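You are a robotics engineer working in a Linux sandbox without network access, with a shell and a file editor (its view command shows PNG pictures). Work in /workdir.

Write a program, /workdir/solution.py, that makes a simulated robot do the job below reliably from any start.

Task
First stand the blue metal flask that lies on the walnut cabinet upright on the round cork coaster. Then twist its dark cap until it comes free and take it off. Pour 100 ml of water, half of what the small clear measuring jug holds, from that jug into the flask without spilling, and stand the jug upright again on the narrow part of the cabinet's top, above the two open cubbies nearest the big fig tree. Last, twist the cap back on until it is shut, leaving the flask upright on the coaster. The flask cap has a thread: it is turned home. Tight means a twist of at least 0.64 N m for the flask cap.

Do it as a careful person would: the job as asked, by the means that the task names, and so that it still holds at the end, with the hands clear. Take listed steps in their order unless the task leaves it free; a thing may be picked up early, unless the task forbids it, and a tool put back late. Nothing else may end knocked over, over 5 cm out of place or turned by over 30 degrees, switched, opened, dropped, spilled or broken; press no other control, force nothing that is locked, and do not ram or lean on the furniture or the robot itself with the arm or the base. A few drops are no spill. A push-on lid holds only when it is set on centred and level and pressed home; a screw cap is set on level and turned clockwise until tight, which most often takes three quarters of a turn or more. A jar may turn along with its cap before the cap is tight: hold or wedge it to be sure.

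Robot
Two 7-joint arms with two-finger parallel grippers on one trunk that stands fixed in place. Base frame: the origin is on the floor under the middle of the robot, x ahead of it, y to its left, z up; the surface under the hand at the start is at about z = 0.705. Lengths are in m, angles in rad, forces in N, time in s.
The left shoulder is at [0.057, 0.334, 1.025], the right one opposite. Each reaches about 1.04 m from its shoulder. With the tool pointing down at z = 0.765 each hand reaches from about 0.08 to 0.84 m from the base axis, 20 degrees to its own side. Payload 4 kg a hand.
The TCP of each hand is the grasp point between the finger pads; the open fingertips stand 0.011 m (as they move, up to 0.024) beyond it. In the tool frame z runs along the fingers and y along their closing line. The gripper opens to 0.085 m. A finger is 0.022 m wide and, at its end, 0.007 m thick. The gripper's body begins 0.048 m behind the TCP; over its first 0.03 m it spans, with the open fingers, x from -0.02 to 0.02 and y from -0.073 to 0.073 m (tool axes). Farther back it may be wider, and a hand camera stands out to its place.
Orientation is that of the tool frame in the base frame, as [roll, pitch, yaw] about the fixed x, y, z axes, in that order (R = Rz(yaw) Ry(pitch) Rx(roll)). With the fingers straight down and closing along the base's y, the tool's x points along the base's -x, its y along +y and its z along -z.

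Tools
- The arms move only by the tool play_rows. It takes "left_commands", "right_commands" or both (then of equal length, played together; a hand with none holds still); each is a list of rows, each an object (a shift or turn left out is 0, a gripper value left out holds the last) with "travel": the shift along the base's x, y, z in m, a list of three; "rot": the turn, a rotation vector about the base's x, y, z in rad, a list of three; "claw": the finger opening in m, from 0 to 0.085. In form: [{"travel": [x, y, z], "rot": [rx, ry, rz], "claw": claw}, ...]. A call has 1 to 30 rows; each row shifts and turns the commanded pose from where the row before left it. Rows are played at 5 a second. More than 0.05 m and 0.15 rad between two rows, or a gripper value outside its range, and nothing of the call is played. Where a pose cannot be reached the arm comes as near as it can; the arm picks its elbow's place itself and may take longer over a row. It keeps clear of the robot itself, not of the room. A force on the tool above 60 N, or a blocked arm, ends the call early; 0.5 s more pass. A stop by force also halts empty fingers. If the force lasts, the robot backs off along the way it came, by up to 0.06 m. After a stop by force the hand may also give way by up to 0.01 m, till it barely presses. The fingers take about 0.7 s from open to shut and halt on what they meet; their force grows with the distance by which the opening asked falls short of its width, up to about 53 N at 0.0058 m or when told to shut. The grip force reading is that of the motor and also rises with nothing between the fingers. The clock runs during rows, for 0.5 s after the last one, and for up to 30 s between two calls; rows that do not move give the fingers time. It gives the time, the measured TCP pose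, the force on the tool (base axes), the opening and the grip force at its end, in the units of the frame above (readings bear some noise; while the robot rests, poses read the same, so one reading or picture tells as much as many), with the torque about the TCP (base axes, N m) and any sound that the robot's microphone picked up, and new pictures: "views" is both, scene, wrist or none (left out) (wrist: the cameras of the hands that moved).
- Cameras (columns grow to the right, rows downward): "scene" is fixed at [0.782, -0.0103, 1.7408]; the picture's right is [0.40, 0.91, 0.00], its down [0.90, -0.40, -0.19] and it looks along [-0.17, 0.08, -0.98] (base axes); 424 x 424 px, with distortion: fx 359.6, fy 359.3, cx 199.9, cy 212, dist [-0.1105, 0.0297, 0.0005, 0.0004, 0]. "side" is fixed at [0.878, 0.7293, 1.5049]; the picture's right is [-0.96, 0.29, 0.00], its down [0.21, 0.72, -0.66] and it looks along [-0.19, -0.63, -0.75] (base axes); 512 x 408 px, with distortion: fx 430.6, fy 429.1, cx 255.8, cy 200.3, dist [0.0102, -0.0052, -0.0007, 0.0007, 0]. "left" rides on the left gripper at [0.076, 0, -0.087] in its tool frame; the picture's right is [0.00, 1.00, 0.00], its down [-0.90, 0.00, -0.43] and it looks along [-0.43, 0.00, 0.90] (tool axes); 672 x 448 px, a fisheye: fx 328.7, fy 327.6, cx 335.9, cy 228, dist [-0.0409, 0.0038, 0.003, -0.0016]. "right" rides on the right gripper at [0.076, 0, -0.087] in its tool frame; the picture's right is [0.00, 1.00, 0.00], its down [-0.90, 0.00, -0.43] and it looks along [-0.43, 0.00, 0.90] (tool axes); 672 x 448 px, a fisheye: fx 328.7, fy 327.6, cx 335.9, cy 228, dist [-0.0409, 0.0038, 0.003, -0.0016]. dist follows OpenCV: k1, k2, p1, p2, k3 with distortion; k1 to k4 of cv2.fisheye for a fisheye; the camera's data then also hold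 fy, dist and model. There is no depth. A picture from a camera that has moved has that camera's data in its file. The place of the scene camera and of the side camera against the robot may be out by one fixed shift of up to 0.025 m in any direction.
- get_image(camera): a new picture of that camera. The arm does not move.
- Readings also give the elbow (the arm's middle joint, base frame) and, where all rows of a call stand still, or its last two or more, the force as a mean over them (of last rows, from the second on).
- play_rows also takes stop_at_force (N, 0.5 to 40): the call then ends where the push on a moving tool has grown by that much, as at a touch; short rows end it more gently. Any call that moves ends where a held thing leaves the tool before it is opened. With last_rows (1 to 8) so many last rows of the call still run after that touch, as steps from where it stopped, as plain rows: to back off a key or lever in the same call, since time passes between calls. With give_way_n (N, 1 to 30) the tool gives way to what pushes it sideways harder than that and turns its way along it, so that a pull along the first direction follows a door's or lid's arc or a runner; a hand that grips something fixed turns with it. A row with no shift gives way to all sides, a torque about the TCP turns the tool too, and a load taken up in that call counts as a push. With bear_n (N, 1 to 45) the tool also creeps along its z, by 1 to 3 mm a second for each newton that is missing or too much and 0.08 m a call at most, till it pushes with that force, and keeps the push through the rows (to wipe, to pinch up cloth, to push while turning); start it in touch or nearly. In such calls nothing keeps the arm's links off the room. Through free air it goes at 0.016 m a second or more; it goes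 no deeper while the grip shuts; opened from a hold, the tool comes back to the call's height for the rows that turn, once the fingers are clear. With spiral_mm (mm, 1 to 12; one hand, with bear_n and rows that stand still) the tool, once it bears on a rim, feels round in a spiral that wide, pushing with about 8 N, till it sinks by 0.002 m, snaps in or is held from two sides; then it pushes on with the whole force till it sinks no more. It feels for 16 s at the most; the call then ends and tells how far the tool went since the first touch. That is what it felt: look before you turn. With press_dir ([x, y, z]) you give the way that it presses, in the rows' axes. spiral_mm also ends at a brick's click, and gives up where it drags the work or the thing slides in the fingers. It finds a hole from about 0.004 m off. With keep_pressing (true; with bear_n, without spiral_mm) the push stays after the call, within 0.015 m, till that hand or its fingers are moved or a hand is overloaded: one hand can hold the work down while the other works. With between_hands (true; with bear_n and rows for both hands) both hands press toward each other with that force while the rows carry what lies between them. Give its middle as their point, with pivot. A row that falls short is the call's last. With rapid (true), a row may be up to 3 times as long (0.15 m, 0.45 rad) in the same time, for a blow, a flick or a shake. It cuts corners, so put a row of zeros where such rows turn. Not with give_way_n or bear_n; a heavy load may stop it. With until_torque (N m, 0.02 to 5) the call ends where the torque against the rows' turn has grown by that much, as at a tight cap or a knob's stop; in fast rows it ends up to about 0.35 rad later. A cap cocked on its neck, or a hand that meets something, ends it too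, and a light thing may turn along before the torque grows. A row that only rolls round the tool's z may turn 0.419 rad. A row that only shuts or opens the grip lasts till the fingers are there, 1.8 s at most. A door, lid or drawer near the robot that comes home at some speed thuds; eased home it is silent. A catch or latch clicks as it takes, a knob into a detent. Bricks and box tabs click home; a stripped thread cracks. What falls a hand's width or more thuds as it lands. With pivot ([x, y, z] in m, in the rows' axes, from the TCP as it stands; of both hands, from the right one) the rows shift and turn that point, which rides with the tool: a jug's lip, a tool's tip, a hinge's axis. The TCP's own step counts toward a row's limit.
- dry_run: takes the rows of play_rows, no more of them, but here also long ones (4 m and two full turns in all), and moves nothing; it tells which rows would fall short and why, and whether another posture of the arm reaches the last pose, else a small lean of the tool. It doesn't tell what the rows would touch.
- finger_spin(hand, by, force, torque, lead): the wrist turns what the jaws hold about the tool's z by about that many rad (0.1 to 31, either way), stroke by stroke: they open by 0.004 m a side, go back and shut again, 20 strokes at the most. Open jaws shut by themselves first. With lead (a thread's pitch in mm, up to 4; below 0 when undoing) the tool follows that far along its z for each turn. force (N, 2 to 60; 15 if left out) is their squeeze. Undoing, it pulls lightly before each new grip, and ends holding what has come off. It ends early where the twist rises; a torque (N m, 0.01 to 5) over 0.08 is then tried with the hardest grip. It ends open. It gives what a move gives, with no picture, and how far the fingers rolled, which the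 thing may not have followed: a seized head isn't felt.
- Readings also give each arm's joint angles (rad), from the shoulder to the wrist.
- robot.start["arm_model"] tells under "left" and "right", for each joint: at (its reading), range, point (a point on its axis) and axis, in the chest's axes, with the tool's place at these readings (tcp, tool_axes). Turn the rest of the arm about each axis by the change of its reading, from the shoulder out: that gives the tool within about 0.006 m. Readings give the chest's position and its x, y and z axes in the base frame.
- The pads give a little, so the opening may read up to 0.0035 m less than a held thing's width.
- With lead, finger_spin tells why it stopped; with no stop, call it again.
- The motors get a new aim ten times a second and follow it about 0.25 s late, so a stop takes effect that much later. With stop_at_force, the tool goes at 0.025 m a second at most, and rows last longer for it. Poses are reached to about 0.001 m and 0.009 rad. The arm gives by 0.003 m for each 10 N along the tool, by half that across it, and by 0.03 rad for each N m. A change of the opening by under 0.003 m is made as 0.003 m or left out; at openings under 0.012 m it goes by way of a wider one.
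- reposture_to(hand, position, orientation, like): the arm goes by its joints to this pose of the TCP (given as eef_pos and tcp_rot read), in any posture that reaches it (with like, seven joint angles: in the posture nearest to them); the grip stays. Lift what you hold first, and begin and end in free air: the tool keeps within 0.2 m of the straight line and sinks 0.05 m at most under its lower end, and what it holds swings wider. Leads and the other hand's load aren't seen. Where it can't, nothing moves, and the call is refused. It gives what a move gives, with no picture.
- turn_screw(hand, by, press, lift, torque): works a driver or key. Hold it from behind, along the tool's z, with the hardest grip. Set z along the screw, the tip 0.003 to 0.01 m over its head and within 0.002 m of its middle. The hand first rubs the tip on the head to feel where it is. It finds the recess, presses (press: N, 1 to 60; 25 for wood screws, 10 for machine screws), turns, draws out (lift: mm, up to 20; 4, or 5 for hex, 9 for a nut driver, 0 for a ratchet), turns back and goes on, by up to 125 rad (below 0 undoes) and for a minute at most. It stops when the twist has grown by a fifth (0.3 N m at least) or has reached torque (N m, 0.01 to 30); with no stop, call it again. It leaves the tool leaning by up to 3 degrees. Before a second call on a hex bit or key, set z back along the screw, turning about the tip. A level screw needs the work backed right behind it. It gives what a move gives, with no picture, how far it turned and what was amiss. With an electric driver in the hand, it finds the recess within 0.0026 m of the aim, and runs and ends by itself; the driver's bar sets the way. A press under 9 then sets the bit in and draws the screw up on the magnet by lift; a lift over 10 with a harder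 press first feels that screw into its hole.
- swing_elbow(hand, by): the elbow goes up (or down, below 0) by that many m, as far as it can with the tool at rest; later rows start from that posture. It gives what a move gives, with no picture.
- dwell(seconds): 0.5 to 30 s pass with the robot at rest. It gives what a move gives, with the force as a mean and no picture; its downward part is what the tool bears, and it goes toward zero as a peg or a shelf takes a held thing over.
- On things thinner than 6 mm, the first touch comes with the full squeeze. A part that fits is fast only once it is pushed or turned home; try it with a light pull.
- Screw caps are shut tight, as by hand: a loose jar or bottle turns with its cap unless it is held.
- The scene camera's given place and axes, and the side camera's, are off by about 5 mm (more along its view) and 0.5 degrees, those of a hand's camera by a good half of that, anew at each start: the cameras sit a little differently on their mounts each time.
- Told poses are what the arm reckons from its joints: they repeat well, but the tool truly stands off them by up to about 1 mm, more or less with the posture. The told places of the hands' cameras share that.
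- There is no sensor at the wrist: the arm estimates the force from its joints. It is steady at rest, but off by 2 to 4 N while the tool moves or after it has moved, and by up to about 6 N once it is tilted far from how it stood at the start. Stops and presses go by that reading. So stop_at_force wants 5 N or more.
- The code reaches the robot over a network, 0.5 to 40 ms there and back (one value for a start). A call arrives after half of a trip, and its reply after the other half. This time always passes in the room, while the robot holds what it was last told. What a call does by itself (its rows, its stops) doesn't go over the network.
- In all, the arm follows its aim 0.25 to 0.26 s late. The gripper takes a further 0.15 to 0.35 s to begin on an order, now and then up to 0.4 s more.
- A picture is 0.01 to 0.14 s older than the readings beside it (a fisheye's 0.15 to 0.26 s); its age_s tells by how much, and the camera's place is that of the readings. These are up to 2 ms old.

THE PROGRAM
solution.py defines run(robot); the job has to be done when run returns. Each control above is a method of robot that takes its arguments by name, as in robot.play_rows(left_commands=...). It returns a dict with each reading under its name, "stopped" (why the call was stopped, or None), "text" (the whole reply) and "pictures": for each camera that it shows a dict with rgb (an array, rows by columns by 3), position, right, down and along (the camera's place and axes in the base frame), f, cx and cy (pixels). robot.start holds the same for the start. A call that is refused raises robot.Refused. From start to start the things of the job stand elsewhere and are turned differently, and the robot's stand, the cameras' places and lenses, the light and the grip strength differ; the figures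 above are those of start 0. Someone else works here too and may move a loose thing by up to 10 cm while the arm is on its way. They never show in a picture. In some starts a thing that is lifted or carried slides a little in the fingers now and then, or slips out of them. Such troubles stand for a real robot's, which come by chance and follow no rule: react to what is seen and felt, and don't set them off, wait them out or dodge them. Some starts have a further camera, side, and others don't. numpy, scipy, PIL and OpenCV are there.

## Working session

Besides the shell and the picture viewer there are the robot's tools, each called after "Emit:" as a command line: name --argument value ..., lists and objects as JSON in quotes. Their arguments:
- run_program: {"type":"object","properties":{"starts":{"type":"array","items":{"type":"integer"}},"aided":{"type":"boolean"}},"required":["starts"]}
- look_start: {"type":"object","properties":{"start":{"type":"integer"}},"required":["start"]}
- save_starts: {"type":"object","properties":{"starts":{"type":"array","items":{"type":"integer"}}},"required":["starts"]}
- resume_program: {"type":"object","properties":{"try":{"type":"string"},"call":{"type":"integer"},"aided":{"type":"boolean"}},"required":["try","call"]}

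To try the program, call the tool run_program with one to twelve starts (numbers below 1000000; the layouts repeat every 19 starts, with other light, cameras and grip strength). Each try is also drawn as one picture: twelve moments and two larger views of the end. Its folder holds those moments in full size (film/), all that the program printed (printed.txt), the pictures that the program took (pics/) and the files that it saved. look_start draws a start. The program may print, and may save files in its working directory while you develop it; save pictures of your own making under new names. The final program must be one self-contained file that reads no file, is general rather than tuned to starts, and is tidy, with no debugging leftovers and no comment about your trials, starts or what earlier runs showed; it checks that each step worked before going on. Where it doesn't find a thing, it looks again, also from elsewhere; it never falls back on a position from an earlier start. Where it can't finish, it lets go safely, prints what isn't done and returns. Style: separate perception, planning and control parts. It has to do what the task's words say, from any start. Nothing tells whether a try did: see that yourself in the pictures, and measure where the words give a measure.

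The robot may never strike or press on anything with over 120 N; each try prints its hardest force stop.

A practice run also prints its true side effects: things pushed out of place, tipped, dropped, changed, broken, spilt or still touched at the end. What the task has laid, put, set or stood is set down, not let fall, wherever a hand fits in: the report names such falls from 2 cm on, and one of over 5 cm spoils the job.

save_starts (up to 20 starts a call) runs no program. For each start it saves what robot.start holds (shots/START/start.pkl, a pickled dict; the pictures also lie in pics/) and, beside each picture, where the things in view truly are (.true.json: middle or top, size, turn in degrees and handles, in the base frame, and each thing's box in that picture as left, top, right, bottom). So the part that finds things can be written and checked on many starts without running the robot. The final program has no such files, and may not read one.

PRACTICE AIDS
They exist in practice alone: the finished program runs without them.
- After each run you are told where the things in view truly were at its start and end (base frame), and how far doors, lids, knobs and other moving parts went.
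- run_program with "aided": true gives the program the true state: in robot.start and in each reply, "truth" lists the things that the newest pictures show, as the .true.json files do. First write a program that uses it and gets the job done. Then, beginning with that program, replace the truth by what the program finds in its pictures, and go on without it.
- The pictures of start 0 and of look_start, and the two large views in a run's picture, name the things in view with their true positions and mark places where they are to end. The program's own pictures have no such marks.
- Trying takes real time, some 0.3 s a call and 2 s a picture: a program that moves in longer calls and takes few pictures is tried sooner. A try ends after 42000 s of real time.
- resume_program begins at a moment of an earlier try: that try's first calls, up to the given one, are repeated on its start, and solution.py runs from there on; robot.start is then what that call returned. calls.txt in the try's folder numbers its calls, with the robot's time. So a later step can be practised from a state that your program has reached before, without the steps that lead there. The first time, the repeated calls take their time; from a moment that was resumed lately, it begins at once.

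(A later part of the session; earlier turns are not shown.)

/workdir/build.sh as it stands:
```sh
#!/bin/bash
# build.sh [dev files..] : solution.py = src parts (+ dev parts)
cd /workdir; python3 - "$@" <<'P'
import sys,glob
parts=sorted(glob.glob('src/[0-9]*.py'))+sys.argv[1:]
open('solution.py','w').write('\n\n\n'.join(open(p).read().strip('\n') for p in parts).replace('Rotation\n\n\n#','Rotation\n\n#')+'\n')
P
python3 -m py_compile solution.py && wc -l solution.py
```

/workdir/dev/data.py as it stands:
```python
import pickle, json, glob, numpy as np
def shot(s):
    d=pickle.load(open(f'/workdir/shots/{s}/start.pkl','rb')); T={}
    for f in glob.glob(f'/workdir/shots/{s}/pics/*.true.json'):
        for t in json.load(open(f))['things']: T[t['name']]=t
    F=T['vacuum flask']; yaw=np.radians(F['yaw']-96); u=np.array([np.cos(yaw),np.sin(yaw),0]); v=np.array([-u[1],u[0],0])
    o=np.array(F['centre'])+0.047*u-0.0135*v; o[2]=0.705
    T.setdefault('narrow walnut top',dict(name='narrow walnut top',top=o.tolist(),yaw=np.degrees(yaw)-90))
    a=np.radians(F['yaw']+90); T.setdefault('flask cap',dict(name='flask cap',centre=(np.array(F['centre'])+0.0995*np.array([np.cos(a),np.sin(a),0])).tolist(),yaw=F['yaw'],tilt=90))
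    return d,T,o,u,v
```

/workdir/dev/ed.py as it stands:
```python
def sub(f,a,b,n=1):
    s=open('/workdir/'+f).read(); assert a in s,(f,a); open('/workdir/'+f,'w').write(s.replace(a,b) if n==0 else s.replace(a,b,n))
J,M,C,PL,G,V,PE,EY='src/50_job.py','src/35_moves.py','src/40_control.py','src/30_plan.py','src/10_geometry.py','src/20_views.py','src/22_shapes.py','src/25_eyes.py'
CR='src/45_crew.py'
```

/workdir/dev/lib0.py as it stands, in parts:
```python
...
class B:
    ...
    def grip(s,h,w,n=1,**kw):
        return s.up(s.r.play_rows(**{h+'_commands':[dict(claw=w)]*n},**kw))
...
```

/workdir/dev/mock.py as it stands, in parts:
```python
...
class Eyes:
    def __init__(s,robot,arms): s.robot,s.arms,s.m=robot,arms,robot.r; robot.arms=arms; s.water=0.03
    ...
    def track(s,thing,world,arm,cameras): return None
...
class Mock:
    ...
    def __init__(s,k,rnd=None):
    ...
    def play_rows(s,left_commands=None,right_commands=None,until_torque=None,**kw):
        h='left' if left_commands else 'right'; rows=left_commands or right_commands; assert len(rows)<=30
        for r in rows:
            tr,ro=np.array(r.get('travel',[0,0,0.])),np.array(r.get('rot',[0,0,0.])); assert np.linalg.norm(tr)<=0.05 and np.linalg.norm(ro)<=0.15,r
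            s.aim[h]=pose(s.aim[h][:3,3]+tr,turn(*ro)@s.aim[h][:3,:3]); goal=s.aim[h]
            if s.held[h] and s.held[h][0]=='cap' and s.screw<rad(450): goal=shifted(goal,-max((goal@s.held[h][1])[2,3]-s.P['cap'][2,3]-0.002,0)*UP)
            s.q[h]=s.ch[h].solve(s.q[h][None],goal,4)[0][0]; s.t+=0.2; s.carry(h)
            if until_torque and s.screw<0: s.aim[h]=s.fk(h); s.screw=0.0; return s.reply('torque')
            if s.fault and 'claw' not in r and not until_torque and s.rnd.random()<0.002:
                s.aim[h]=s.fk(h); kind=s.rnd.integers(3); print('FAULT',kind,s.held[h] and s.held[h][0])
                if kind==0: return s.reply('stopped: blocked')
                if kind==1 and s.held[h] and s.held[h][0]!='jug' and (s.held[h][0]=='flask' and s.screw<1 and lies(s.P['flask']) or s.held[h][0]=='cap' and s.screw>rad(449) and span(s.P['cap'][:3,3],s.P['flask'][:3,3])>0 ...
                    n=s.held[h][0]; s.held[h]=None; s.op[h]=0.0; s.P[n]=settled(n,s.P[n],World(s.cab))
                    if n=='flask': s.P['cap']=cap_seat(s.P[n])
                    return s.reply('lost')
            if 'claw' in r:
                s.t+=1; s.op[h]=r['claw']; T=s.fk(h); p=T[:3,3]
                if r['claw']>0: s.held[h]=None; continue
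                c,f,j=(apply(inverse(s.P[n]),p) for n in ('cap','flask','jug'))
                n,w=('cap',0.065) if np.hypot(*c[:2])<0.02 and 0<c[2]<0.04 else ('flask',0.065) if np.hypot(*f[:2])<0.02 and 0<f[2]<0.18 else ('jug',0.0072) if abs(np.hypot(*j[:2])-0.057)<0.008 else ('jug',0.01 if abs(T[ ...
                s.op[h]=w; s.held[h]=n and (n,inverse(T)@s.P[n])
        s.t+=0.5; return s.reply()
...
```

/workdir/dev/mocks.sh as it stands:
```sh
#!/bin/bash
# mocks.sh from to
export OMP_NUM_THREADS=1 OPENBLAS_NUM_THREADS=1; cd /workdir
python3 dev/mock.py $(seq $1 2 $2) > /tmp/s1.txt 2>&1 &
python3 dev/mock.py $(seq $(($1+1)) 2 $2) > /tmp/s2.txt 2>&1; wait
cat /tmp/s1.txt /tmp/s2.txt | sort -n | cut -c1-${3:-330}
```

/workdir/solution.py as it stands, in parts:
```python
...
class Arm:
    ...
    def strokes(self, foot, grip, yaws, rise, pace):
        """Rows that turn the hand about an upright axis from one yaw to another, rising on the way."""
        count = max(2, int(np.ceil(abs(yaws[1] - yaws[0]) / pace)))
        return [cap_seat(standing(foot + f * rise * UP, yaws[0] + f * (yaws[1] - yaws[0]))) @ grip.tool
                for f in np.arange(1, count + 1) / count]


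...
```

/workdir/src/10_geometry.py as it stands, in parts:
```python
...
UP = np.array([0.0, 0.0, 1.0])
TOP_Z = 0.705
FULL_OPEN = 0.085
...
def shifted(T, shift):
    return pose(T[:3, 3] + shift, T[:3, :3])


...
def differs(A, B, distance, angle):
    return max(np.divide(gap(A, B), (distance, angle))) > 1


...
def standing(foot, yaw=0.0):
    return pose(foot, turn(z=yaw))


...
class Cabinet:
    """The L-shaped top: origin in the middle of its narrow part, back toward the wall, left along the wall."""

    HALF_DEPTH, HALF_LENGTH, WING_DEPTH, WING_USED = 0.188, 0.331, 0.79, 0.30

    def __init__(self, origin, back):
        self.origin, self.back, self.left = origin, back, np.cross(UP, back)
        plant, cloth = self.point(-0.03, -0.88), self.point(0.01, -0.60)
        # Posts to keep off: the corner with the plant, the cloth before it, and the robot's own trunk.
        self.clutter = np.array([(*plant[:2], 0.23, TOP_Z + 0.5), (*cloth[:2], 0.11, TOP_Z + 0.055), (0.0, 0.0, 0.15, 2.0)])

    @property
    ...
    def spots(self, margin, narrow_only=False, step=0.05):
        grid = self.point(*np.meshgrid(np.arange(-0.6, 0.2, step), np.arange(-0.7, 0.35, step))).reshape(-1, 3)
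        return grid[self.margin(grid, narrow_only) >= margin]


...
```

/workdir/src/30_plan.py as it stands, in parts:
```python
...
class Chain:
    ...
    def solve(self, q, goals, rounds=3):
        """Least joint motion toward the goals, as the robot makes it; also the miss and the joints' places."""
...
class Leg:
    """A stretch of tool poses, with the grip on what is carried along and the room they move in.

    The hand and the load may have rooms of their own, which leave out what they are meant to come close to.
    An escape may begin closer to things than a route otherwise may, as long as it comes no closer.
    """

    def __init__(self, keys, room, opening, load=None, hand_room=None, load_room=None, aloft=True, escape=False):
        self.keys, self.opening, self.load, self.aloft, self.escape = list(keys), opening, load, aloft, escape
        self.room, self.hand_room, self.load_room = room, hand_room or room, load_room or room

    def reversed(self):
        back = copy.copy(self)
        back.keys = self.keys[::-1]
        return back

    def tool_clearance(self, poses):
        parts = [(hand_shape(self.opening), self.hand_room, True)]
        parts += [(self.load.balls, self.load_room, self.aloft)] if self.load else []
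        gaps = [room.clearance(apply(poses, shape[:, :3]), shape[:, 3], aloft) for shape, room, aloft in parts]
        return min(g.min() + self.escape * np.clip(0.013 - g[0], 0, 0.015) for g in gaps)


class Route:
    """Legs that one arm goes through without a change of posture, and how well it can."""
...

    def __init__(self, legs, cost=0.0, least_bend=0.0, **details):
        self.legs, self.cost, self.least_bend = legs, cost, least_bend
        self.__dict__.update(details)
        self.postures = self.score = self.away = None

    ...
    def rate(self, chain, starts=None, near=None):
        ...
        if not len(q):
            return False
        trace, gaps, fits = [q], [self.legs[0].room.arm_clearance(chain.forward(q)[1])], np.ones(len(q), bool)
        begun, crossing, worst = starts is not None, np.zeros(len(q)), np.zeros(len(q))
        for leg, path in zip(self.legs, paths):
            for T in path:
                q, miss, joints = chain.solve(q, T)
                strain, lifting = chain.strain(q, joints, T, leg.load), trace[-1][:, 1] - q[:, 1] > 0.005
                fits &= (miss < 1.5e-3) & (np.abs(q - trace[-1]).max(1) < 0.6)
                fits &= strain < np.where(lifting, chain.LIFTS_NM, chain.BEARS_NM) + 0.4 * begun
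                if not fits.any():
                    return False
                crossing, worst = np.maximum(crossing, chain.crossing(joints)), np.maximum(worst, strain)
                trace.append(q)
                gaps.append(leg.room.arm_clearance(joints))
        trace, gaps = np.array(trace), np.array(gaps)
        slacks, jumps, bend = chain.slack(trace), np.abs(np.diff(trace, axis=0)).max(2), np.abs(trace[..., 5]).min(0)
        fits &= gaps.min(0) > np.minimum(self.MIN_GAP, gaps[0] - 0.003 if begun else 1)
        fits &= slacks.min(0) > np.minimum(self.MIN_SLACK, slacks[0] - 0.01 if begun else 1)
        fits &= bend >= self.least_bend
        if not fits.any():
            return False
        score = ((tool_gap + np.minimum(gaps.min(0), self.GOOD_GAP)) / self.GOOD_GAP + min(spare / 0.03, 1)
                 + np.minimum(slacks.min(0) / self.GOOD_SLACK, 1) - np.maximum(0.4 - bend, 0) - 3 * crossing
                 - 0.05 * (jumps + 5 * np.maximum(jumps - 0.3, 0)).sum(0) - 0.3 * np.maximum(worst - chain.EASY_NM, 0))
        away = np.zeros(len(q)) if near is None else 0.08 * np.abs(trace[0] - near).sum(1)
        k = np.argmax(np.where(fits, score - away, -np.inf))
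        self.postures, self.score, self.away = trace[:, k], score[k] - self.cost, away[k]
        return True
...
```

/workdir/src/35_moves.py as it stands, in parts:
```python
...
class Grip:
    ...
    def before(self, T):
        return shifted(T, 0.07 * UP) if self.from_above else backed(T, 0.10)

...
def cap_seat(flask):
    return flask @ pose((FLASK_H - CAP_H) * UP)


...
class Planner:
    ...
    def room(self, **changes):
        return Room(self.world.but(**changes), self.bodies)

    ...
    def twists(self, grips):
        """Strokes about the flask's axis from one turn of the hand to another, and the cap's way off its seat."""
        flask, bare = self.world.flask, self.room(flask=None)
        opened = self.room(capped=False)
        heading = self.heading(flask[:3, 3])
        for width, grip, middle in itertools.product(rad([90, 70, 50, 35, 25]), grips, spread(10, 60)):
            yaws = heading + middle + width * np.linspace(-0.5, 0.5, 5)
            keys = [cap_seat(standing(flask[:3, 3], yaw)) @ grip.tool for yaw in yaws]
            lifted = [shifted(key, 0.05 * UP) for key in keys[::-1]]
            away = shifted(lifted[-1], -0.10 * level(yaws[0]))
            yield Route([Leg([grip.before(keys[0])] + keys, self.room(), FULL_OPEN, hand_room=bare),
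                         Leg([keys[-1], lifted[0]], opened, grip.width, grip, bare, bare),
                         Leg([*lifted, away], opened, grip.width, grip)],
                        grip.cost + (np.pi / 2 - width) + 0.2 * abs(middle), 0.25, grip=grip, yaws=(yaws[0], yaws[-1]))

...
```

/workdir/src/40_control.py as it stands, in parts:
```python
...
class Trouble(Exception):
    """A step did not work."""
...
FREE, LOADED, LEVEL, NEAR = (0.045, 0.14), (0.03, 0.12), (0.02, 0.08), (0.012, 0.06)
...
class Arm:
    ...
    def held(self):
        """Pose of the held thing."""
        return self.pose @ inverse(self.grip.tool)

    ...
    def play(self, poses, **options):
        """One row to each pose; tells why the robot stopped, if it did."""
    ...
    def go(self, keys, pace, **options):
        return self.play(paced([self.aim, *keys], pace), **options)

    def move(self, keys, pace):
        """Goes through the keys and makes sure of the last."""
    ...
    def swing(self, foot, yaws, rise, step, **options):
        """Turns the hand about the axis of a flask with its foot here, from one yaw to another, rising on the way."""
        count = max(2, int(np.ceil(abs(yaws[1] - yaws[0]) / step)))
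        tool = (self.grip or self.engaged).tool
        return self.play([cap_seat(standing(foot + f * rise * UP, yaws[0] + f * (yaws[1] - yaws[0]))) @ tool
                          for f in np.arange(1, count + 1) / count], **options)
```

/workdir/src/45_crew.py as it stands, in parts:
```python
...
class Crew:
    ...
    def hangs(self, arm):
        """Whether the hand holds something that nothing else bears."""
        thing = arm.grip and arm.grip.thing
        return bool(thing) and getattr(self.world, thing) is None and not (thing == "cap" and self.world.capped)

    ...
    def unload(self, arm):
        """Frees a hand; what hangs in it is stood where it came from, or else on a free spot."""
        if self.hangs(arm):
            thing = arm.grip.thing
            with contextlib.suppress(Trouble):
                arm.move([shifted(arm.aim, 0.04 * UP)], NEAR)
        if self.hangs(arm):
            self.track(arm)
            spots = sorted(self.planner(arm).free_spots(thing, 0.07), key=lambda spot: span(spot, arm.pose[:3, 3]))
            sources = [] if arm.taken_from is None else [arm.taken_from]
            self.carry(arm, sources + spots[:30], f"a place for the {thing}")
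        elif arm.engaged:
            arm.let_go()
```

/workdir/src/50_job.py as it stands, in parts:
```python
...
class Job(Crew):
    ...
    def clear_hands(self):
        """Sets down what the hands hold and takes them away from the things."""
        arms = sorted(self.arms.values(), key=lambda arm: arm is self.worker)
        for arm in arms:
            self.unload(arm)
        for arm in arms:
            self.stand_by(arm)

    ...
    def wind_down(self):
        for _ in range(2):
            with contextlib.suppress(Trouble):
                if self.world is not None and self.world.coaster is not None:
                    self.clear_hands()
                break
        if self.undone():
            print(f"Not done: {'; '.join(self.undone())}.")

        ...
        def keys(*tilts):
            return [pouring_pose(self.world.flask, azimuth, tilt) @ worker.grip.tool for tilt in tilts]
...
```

View /workdir/v/a.png

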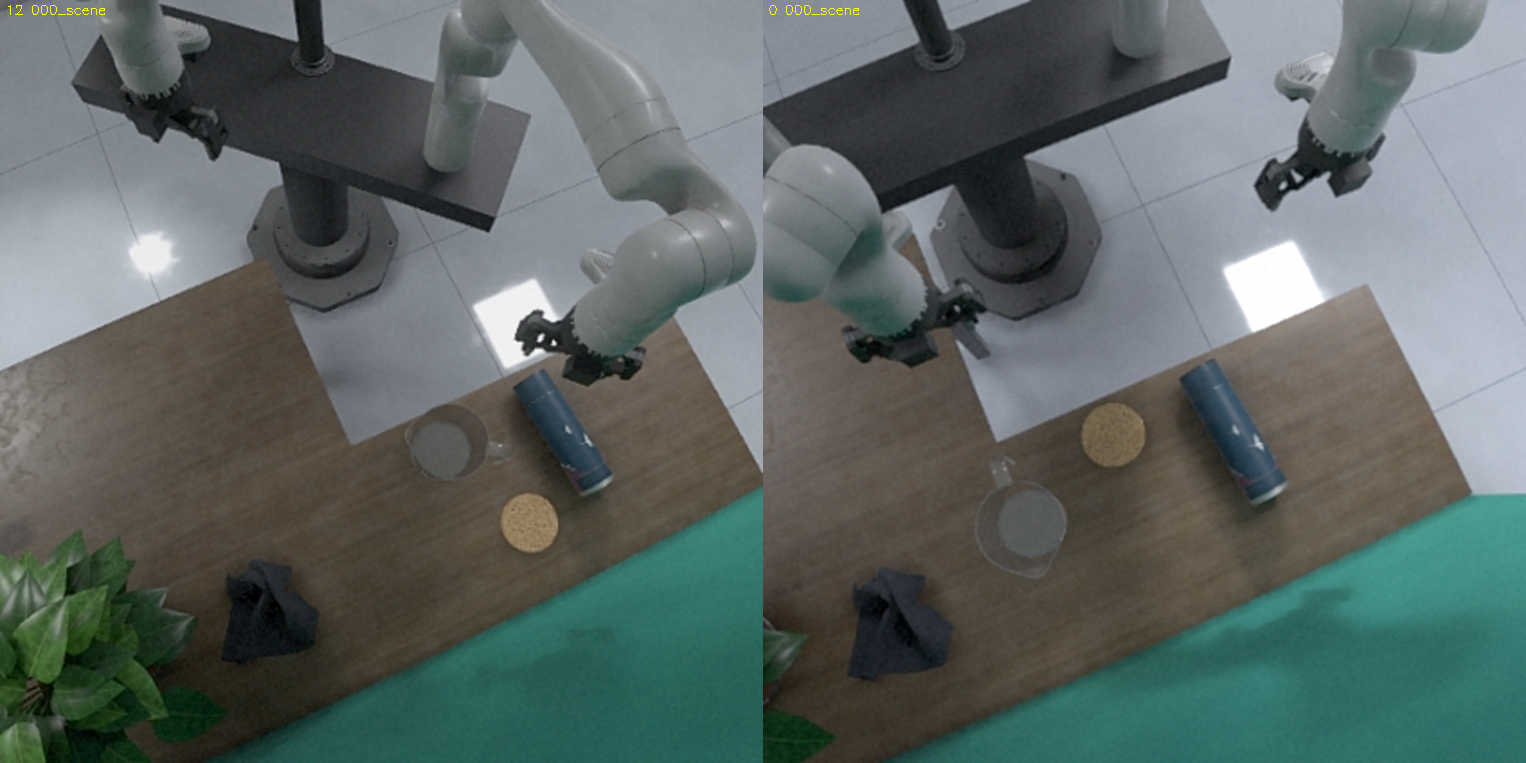

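```bash
cd /workdir && export OMP_NUM_THREADS=1 && cp -r src src_bak7 && cat > /tmp/e.py <<'E'
import sys; sys.path.insert(0,'dev')
from ed import *
sub(G,"0.188, 0.331, 0.79, 0.30","0.188, 0.331, 0.79, 0.52")
sub(G,"np.arange(-0.7, 0.35, step)","np.arange(-0.85, 0.35, step)")
sub(CR,"""        if self.hangs(arm):
            thing = arm.grip.thing
            with contextlib.suppress(Trouble):
                arm.move([shifted(arm.aim, 0.04 * UP)], NEAR)
        if self.hangs(arm):
            self.track(arm)
""","""        if self.hangs(arm) and arm.held[2, 3] < TOP_Z + 0.25:
            with contextlib.suppress(Trouble):
                arm.move([shifted(arm.aim, 0.04 * UP)], NEAR)
        if self.hangs(arm):
            thing = arm.grip.thing
            self.track(arm)
""")
sub(C,"""        return self.play([cap_seat(standing(foot + f * rise * UP, yaws[0] + f * (yaws[1] - yaws[0]))) @ tool
                          for f in np.arange(1, count + 1) / count], **options)""",
"""        poses = [cap_seat(standing(foot + f * rise * UP, yaws[0] + f * (yaws[1] - yaws[0]))) @ tool
                 for f in np.arange(1, count + 1) / count]
        stopped = self.play(poses, **options)
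        if not stopped and differs(self.pose, poses[-1], 0.015, 0.25):
            self.go([self.pose], NEAR)
            raise Trouble(f"the {self.hand} hand did not get round the cap")
        return stopped""")
sub(J,"""        for arm in arms:
            self.unload(arm)
        for arm in arms:
""","""        with contextlib.suppress(Trouble):
            self.unload(arms[0])
        for arm in arms[::-1]:
            self.unload(arm)
        for arm in arms:
""")
# mock: the real controller keeps away from joint stops and settles into a cycle
sub('dev/mock.py',"s.q[h]=s.ch[h].solve(s.q[h][None],goal,4)[0][0]; s.t+=0.2","q=s.q[h]; q=q-0.25*np.sign(q)*np.maximum(np.abs(q)-(s.ch[h].high-0.35),0); s.q[h]=s.ch[h].solve(q[None],goal,4)[0][0]; s.t+=0.2")
E
python3 /tmp/e.py && dev/mocks.sh 0 18
```

```text
0 sim 346 real 26 repo 14 shaN star oper pour pour shur Nonr  []
1 sim 396 real 16 repo 15 shaN star oper pour pour shur Nonr  []
2 sim 321 real 25 repo 8 shaN star oper pour shur Nonr  []
3 sim 380 real 24 repo 12 shaN star oper pour pour shur Nonr  []
4 sim 389 real 23 repo 13 shaN star oper pour shur Nonr  []
5 sim 357 real 17 repo 14 shaN star oper pour shur Nonr  []
6 sim 453 real 14 repo 6 shaN stal opel poul poul shul Nonl  []
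7 sim 353 real 30 repo 11 shaN star oper pour pour shur Nonr  []
8 sim 356 real 30 repo 14 shaN star oper pour pour shur Nonr  []
9 sim 416 real 15 repo 11 shaN star oper pour pour shur Nonr  []
10 sim 456 real 11 repo 6 shaN star oper pour pour shur Nonr  []
11 sim 326 real 100 repo 10 shaN star oper pour pour shur shar shur shar shur  ['Trouble: the left hand did not get round the cap.', 'Trouble: the right hand finds no way to the flask.', 'TIMEOUT ']
12 sim 419 real 47 repo 7 shaN stal opel poul shul Nonl  []
13 sim 335 real 22 repo 8 shaN star oper pour pour shur Nonr  []
14 sim 323 real 28 repo 10 shaN star oper pour pour shur Nonr  []
15 sim 364 real 24 repo 18 shaN star oper pour pour shur Nonr  []
16 sim 315 real 26 repo 10 shaN star oper pour shur Nonr  []
17 sim 301 real 100 repo 10 shaN star oper pour pour shur shar shur shar shur  ['Trouble: the left hand did not get round the cap.', 'Trouble: the right hand finds no way to the flask.', 'TIMEOUT ']
18 sim 300 real 22 repo 9 shaN star oper pour shur Nonr  []
```

```bash
cd /workdir && export OMP_NUM_THREADS=1 && LIMIT=45 python3 dev/mock.py -v 11 > /tmp/m11.txt; grep -n "STEP\|Trouble" /tmp/m11.txt; awk '/STEP shut/{f=1} f' /tmp/m11.txt | head -62 | sed 's/F\[0, 0, 0\] M\[0, 0, 0\]//' | cut -c1-140
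```

```text
2:STEP share_out worker None t5
3:STEP stand_flask worker right t5
16:STEP open_flask worker right t46
63:STEP pour worker right t150
74:STEP pour worker right t174
93:STEP shut_flask worker right t226
128:Trouble: the left hand did not get round the cap.
134:STEP share_out worker right t326
135:STEP shut_flask worker right t326
138:11 sim 326 real 45 repo 10 shaN star oper pour pour shur shar shur  ['Trouble: the left hand did not get round the cap.', 'TIMEOUT ']
STEP shut_flask worker right t226
  #88 t228.0 play r n5 [0.6409, 0.0755, 0.961] o0.0320  q[0.05, 1.01, -1.16, 1.8, 2.28, 1.02, -1.87] | lag[0, 0, 0]
  #89 t232.0 repo r n0 [0.418, -0.0413, 0.775] o0.0320  q[-0.03, 1.06, -1.09, 1.8, 1.02, 0.93, -2.04] |
  #90 t236.0 repo r n0 [0.2675, 0.061, 0.8983] o0.0320  q[-0.11, 1.11, -1.01, 1.79, -0.23, 0.85, -2.2] |
  #91 t240.0 repo r n0 [0.4784, 0.1409, 1.0278] o0.0320  q[-0.2, 1.15, -0.94, 1.78, -1.49, 0.77, -2.36] |
  #92 t244.0 repo r n0 [0.7376, -0.0184, 0.9118] o0.0320  q[-0.28, 1.2, -0.86, 1.77, -2.74, 0.68, -2.53] |
  #93 t245.5 play r n5 [0.7648, -0.0059, 0.7918] o0.0320  q[-0.22, 1.48, -0.82, 1.56, -2.56, 0.71, -2.54] | lag[0, 0, 0]
  #94 t247.2 play r n1 [0.7648, -0.0059, 0.7918] o0.0850  q[-0.22, 1.48, -0.82, 1.56, -2.56, 0.71, -2.54] | lag[0, 0, 0]
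  #95 t249.7 play r n10 [0.838, 0.059, 0.771] o0.0850  q[-0.05, 1.6, -0.87, 1.16, -2.49, 0.51, -2.64] | lag[0, 0, 0]
  #96 t251.4 play r n1 [0.838, 0.059, 0.771] o0.0650  q[-0.05, 1.6, -0.87, 1.16, -2.49, 0.51, -2.64] | lag[0, 0, 0]
  #97 t253.3 play l n7 [0.6649, 0.4369, 0.7874] o0.0850  q[-1.15, 1.75, -1.61, 1.37, 0.97, 0.95, 1.04] | lag[0, 0, 0]
  #98 t255.8 play l n10 [0.71, 0.3685, 0.73] o0.0850  q[-1.0, 1.82, -1.55, 1.31, 1.04, 0.81, 1.01] | lag[0, 0, 0]
  #99 t257.5 play l n1 [0.71, 0.3685, 0.73] o0.0650  q[-1.0, 1.82, -1.55, 1.31, 1.04, 0.81, 1.01] | lag[0, 0, 0]
  #100 t259.4 play l n7 [0.71, 0.3685, 0.83] o0.0650  q[-1.0, 1.66, -1.61, 1.36, 0.98, 0.87, 0.88] | lag[0, 0, 0] HELD cap d[-4, 0, 3] dt0 |
  #101 t263.3 play l n17 [0.7663, 0.1287, 0.9665] o0.0650  q[-0.54, 1.11, -1.25, 1.49, 1.17, 0.36, -0.11] | lag[0, 0, 0] HELD cap d[-4, 0, 3
  #102 t265.2 play l n7 [0.838, 0.059, 0.9665] o0.0650  q[-0.3, 1.23, -1.28, 1.15, 1.13, 0.5, 0.0] | lag[0, 0, 0] HELD cap d[-4, 0, 3] dt0 |
  #103 t267.5 play l n9 [0.838, 0.059, 0.9665] o0.0650  q[0.51, 1.08, -0.29, 0.78, 1.28, 1.09, -1.57] | lag[0, 0, 0] HELD cap d[-4, 0, 3] dt
  #104 t268.8 play l n4 [0.838, 0.059, 0.9465] o0.0650  q[0.51, 1.1, -0.28, 0.81, 1.29, 1.07, -1.61] | lag[0, 0, 0] HELD cap d[-4, 0, 3] dt0
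  #105 t271.5 play l n11 [0.838, 0.059, 0.9185] o0.0650  q[0.52, 1.13, -0.26, 0.83, 1.31, 1.04, -1.67] | lag[0, 0, 0] HELD cap d[-4, 0, 3] d
  #106 t275.2 play l n16 [0.838, 0.059, 0.9197] o0.0650  q[-0.03, 0.99, -0.4, 1.2, 2.28, -0.31, -1.69] | lag[0, 0, 0] oM[0, 0, 0] HELD cap d
  #107 t276.9 play l n1 [0.838, 0.059, 0.9197] o0.0850  q[-0.03, 0.99, -0.4, 1.2, 2.28, -0.31, -1.69] | lag[0, 0, 0]
  #108 t279.2 play l n9 [0.838, 0.059, 0.9207] o0.0850  q[0.56, 1.11, -0.12, 0.83, 1.19, 0.99, -1.64] | lag[0, 0, 0]
  #109 t280.9 play l n1 [0.838, 0.059, 0.9207] o0.0650  q[0.56, 1.11, -0.12, 0.83, 1.19, 0.99, -1.64] | lag[0, 0, 0]
  #110 t284.6 play l n16 [0.838, 0.059, 0.9189] o0.0650  q[-0.07, 1.01, -0.48, 1.19, 2.44, -0.28, -1.79] | lag[0, 0, 0] oM[0, 0, 0] HELD cap
  #111 t286.3 play l n1 [0.838, 0.059, 0.9189] o0.0850  q[-0.07, 1.01, -0.48, 1.19, 2.44, -0.28, -1.79] | lag[0, 0, 0]
  #112 t288.6 play l n9 [0.838, 0.059, 0.9199] o0.0850  q[0.64, 1.11, 0.1, 0.84, 0.98, 0.91, -1.59] | lag[0, 0, 0]
  #113 t290.3 play l n1 [0.838, 0.059, 0.9199] o0.0650  q[0.64, 1.11, 0.1, 0.84, 0.98, 0.91, -1.59] | lag[0, 0, 0]
  #114 t294.0 play l n16 [0.838, 0.059, 0.9182] o0.0650  q[0.46, 1.02, 0.66, 1.22, 1.37, -0.86, -1.44] | lag[0, 0, 0] oM[0, 0, 0] HELD cap d
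  #115 t295.7 play l n1 [0.838, 0.059, 0.9182] o0.0850  q[0.46, 1.02, 0.66, 1.22, 1.37, -0.86, -1.44] | lag[0, 0, 0]
  #116 t298.0 play l n9 [0.838, 0.059, 0.9192] o0.0850  q[0.62, 1.11, 0.04, 0.84, 1.03, 0.93, -1.61] | lag[0, 0, 0]
  #117 t299.7 play l n1 [0.838, 0.059, 0.9192] o0.0650  q[0.62, 1.11, 0.04, 0.84, 1.03, 0.93, -1.61] | lag[0, 0, 0]
  #118 t303.4 play l n16 [0.838, 0.059, 0.9174] o0.0650  q[-0.09, 1.02, -0.54, 1.19, 2.57, -0.26, -1.89] | lag[0, 0, 0] oM[0, 0, 0] HELD cap
  #119 t305.1 play l n1 [0.838, 0.059, 0.9174] o0.0850  q[-0.09, 1.02, -0.54, 1.19, 2.57, -0.26, -1.89] | lag[0, 0, 0]
  #120 t307.4 play l n9 [0.8375, 0.0592, 0.9178] o0.0850  q[0.98, 1.58, 1.93, 0.88, 1.89, -1.03, -3.05] | lag[-1, 0, -1]
  #121 t310.9 play l n15 [0.8375, 0.0592, 0.9178] o0.0850  q[0.94, 1.67, 2.19, 0.87, 1.63, -1.17, -3.03] | lag[0, 0, 0]
Trouble: the left hand did not get round the cap.
  #122 t313.4 play l n10 [0.7632, 0.0234, 0.9744] o0.0850  q[1.1, 1.63, 2.24, 1.04, 1.68, -1.28, -2.96] | lag[0, 0, 0]
  #123 t315.1 play r n1 [0.838, 0.059, 0.771] o0.0850  q[-0.05, 1.6, -0.87, 1.16, -2.49, 0.51, -2.64] | lag[0, 0, 0] flask[0.838, 0.059, 0.8
  #124 t317.6 play r n10 [0.7648, -0.0059, 0.7918] o0.0850  q[-0.22, 1.48, -0.82, 1.56, -2.56, 0.71, -2.54] | lag[0, 0, 0]
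  #125 t324.1 play r n30 [0.6312, -0.2187, 1.0401] o0.0850  q[-0.63, 1.19, -1.88, 1.3, -2.07, -1.45, 0.14] | lag[0, 0, 0]
  #126 t326.2 play r n8 [0.7472, -0.2134, 0.9754] o0.0850  q[-0.33, 1.3, -1.78, 0.74, -1.93, -1.57, 0.74] | lag[0, 0, 0]
STEP share_out worker right t326
STEP shut_flask worker right t326
real 45 s
TIMEOUT 
11 sim 326 real 45 repo 10 shaN star oper pour pour shur shar shur  ['Trouble: the left hand did not get round the cap.', 'TIMEOUT ']
```

```bash
cd /workdir && export OMP_NUM_THREADS=1 && cat > /tmp/e.py <<'E'
import sys; sys.path.insert(0,'dev')
from ed import *
sub(M,"""            yield Route([Leg([grip.before(keys[0])] + keys, self.room(), FULL_OPEN, hand_room=bare),""",
"""            strokes = [grip.before(keys[0]), *keys, *keys[-2::-1], *keys[1:]]
            yield Route([Leg(strokes, self.room(), FULL_OPEN, hand_room=bare),""")
sub(M,"0.2 * abs(middle), 0.25, grip=grip","0.2 * abs(middle), 0.33, grip=grip")
E
python3 /tmp/e.py && dev/mocks.sh 0 18
```

```text
0 sim 346 real 36 repo 14 shaN star oper pour pour shur Nonr  []
1 sim 415 real 20 repo 15 shaN star oper pour pour shur Nonr  []
2 sim 325 real 46 repo 9 shaN star oper pour shur Nonr  []
3 sim 380 real 30 repo 12 shaN star oper pour pour shur Nonr  []
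4 sim 403 real 27 repo 13 shaN star oper pour shur Nonr  []
5 sim 355 real 22 repo 13 shaN star oper pour shur Nonr  []
6 sim 453 real 15 repo 6 shaN stal opel poul poul shul Nonl  []
7 sim 370 real 43 repo 12 shaN star oper pour pour shur Nonr  []
8 sim 356 real 47 repo 14 shaN star oper pour pour shur Nonr  []
9 sim 440 real 15 repo 11 shaN star oper pour pour shur Nonr  []
10 sim 456 real 12 repo 6 shaN star oper pour pour shur Nonr  []
11 sim 324 real 100 repo 10 shaN star oper pour pour shur shar shur shar shur  ['Trouble: the left hand did not get round the cap.', 'Trouble: the right hand finds no way to the flask.', 'TIMEOUT ']
12 sim 386 real 52 repo 7 shaN stal opel poul shul Nonl  []
13 sim 335 real 34 repo 8 shaN star oper pour pour shur Nonr  []
14 sim 323 real 42 repo 10 shaN star oper pour pour shur Nonr  []
15 sim 364 real 36 repo 18 shaN star oper pour pour shur Nonr  []
16 sim 315 real 43 repo 10 shaN star oper pour shur Nonr  []
17 sim 301 real 100 repo 10 shaN star oper pour pour shur shar shur  ['Trouble: the left hand did not get round the cap.', 'Trouble: the right hand finds no way to the flask.', 'TIMEOUT ']
18 sim 299 real 39 repo 9 shaN star oper pour shur Nonr  []
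```

```bash
cd /workdir && export OMP_NUM_THREADS=1 && cat > /tmp/e.py <<'E'
import sys; sys.path.insert(0,'dev')
from ed import *
sub(M,"""            strokes = [grip.before(keys[0]), *keys, *keys[-2::-1], *keys[1:]]
            yield Route([Leg(strokes, self.room(), FULL_OPEN, hand_room=bare),""",
"""            strokes = Leg([grip.before(keys[0]), *keys, *keys[-2::-1], *keys[1:]], self.room(), FULL_OPEN, hand_room=bare)
            strokes.least_bend = 0.3
            yield Route([strokes,""")
sub(M,"0.2 * abs(middle), 0.33, grip=grip","0.2 * abs(middle), grip=grip")
sub(PL,"""    def __init__(self, legs, cost=0.0, least_bend=0.0, **details):
        self.legs, self.cost, self.least_bend = legs, cost, least_bend""","""    def __init__(self, legs, cost=0.0, **details):
        self.legs, self.cost = legs, cost""")
sub(PL,"""        fits &= bend >= self.least_bend
""","")
sub(PL,"""                fits &= (miss < 1.5e-3) & (np.abs(q - trace[-1]).max(1) < 0.6)
""","""                fits &= (miss < 1.5e-3) & (np.abs(q - trace[-1]).max(1) < 0.6) & (np.abs(q[:, 5]) >= leg.least_bend)
""")
sub(PL,"""    An escape may begin closer to things than a route otherwise may, as long as it comes no closer.
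    \"\"\"
""","""    An escape may begin closer to things than a route otherwise may, as long as it comes no closer.
    \"\"\"

    least_bend = 0.0
""")
E
python3 /tmp/e.py && python3 dev/mock.py 11 17 12 2
```

```text
11 sim 363 real 23 repo 13 shaN star oper pour pour shur Nonr  []
17 sim 361 real 29 repo 13 shaN star oper pour pour shur Nonr  []
12 sim 386 real 47 repo 7 shaN stal opel poul shul Nonl  []
2 sim 325 real 39 repo 9 shaN star oper pour shur Nonr  []
```

```bash
cd /workdir && ./build.sh dev/aided.py && (nohup sh -c 'LIMIT=200 dev/mocks.sh 19 60 > /tmp/mk1.txt 2>&1; FAULT=1 LIMIT=250 dev/mocks.sh 0 18 > /tmp/mk2.txt 2>&1' >/dev/null 2>&1 &)
```

```text
2258 solution.py
```

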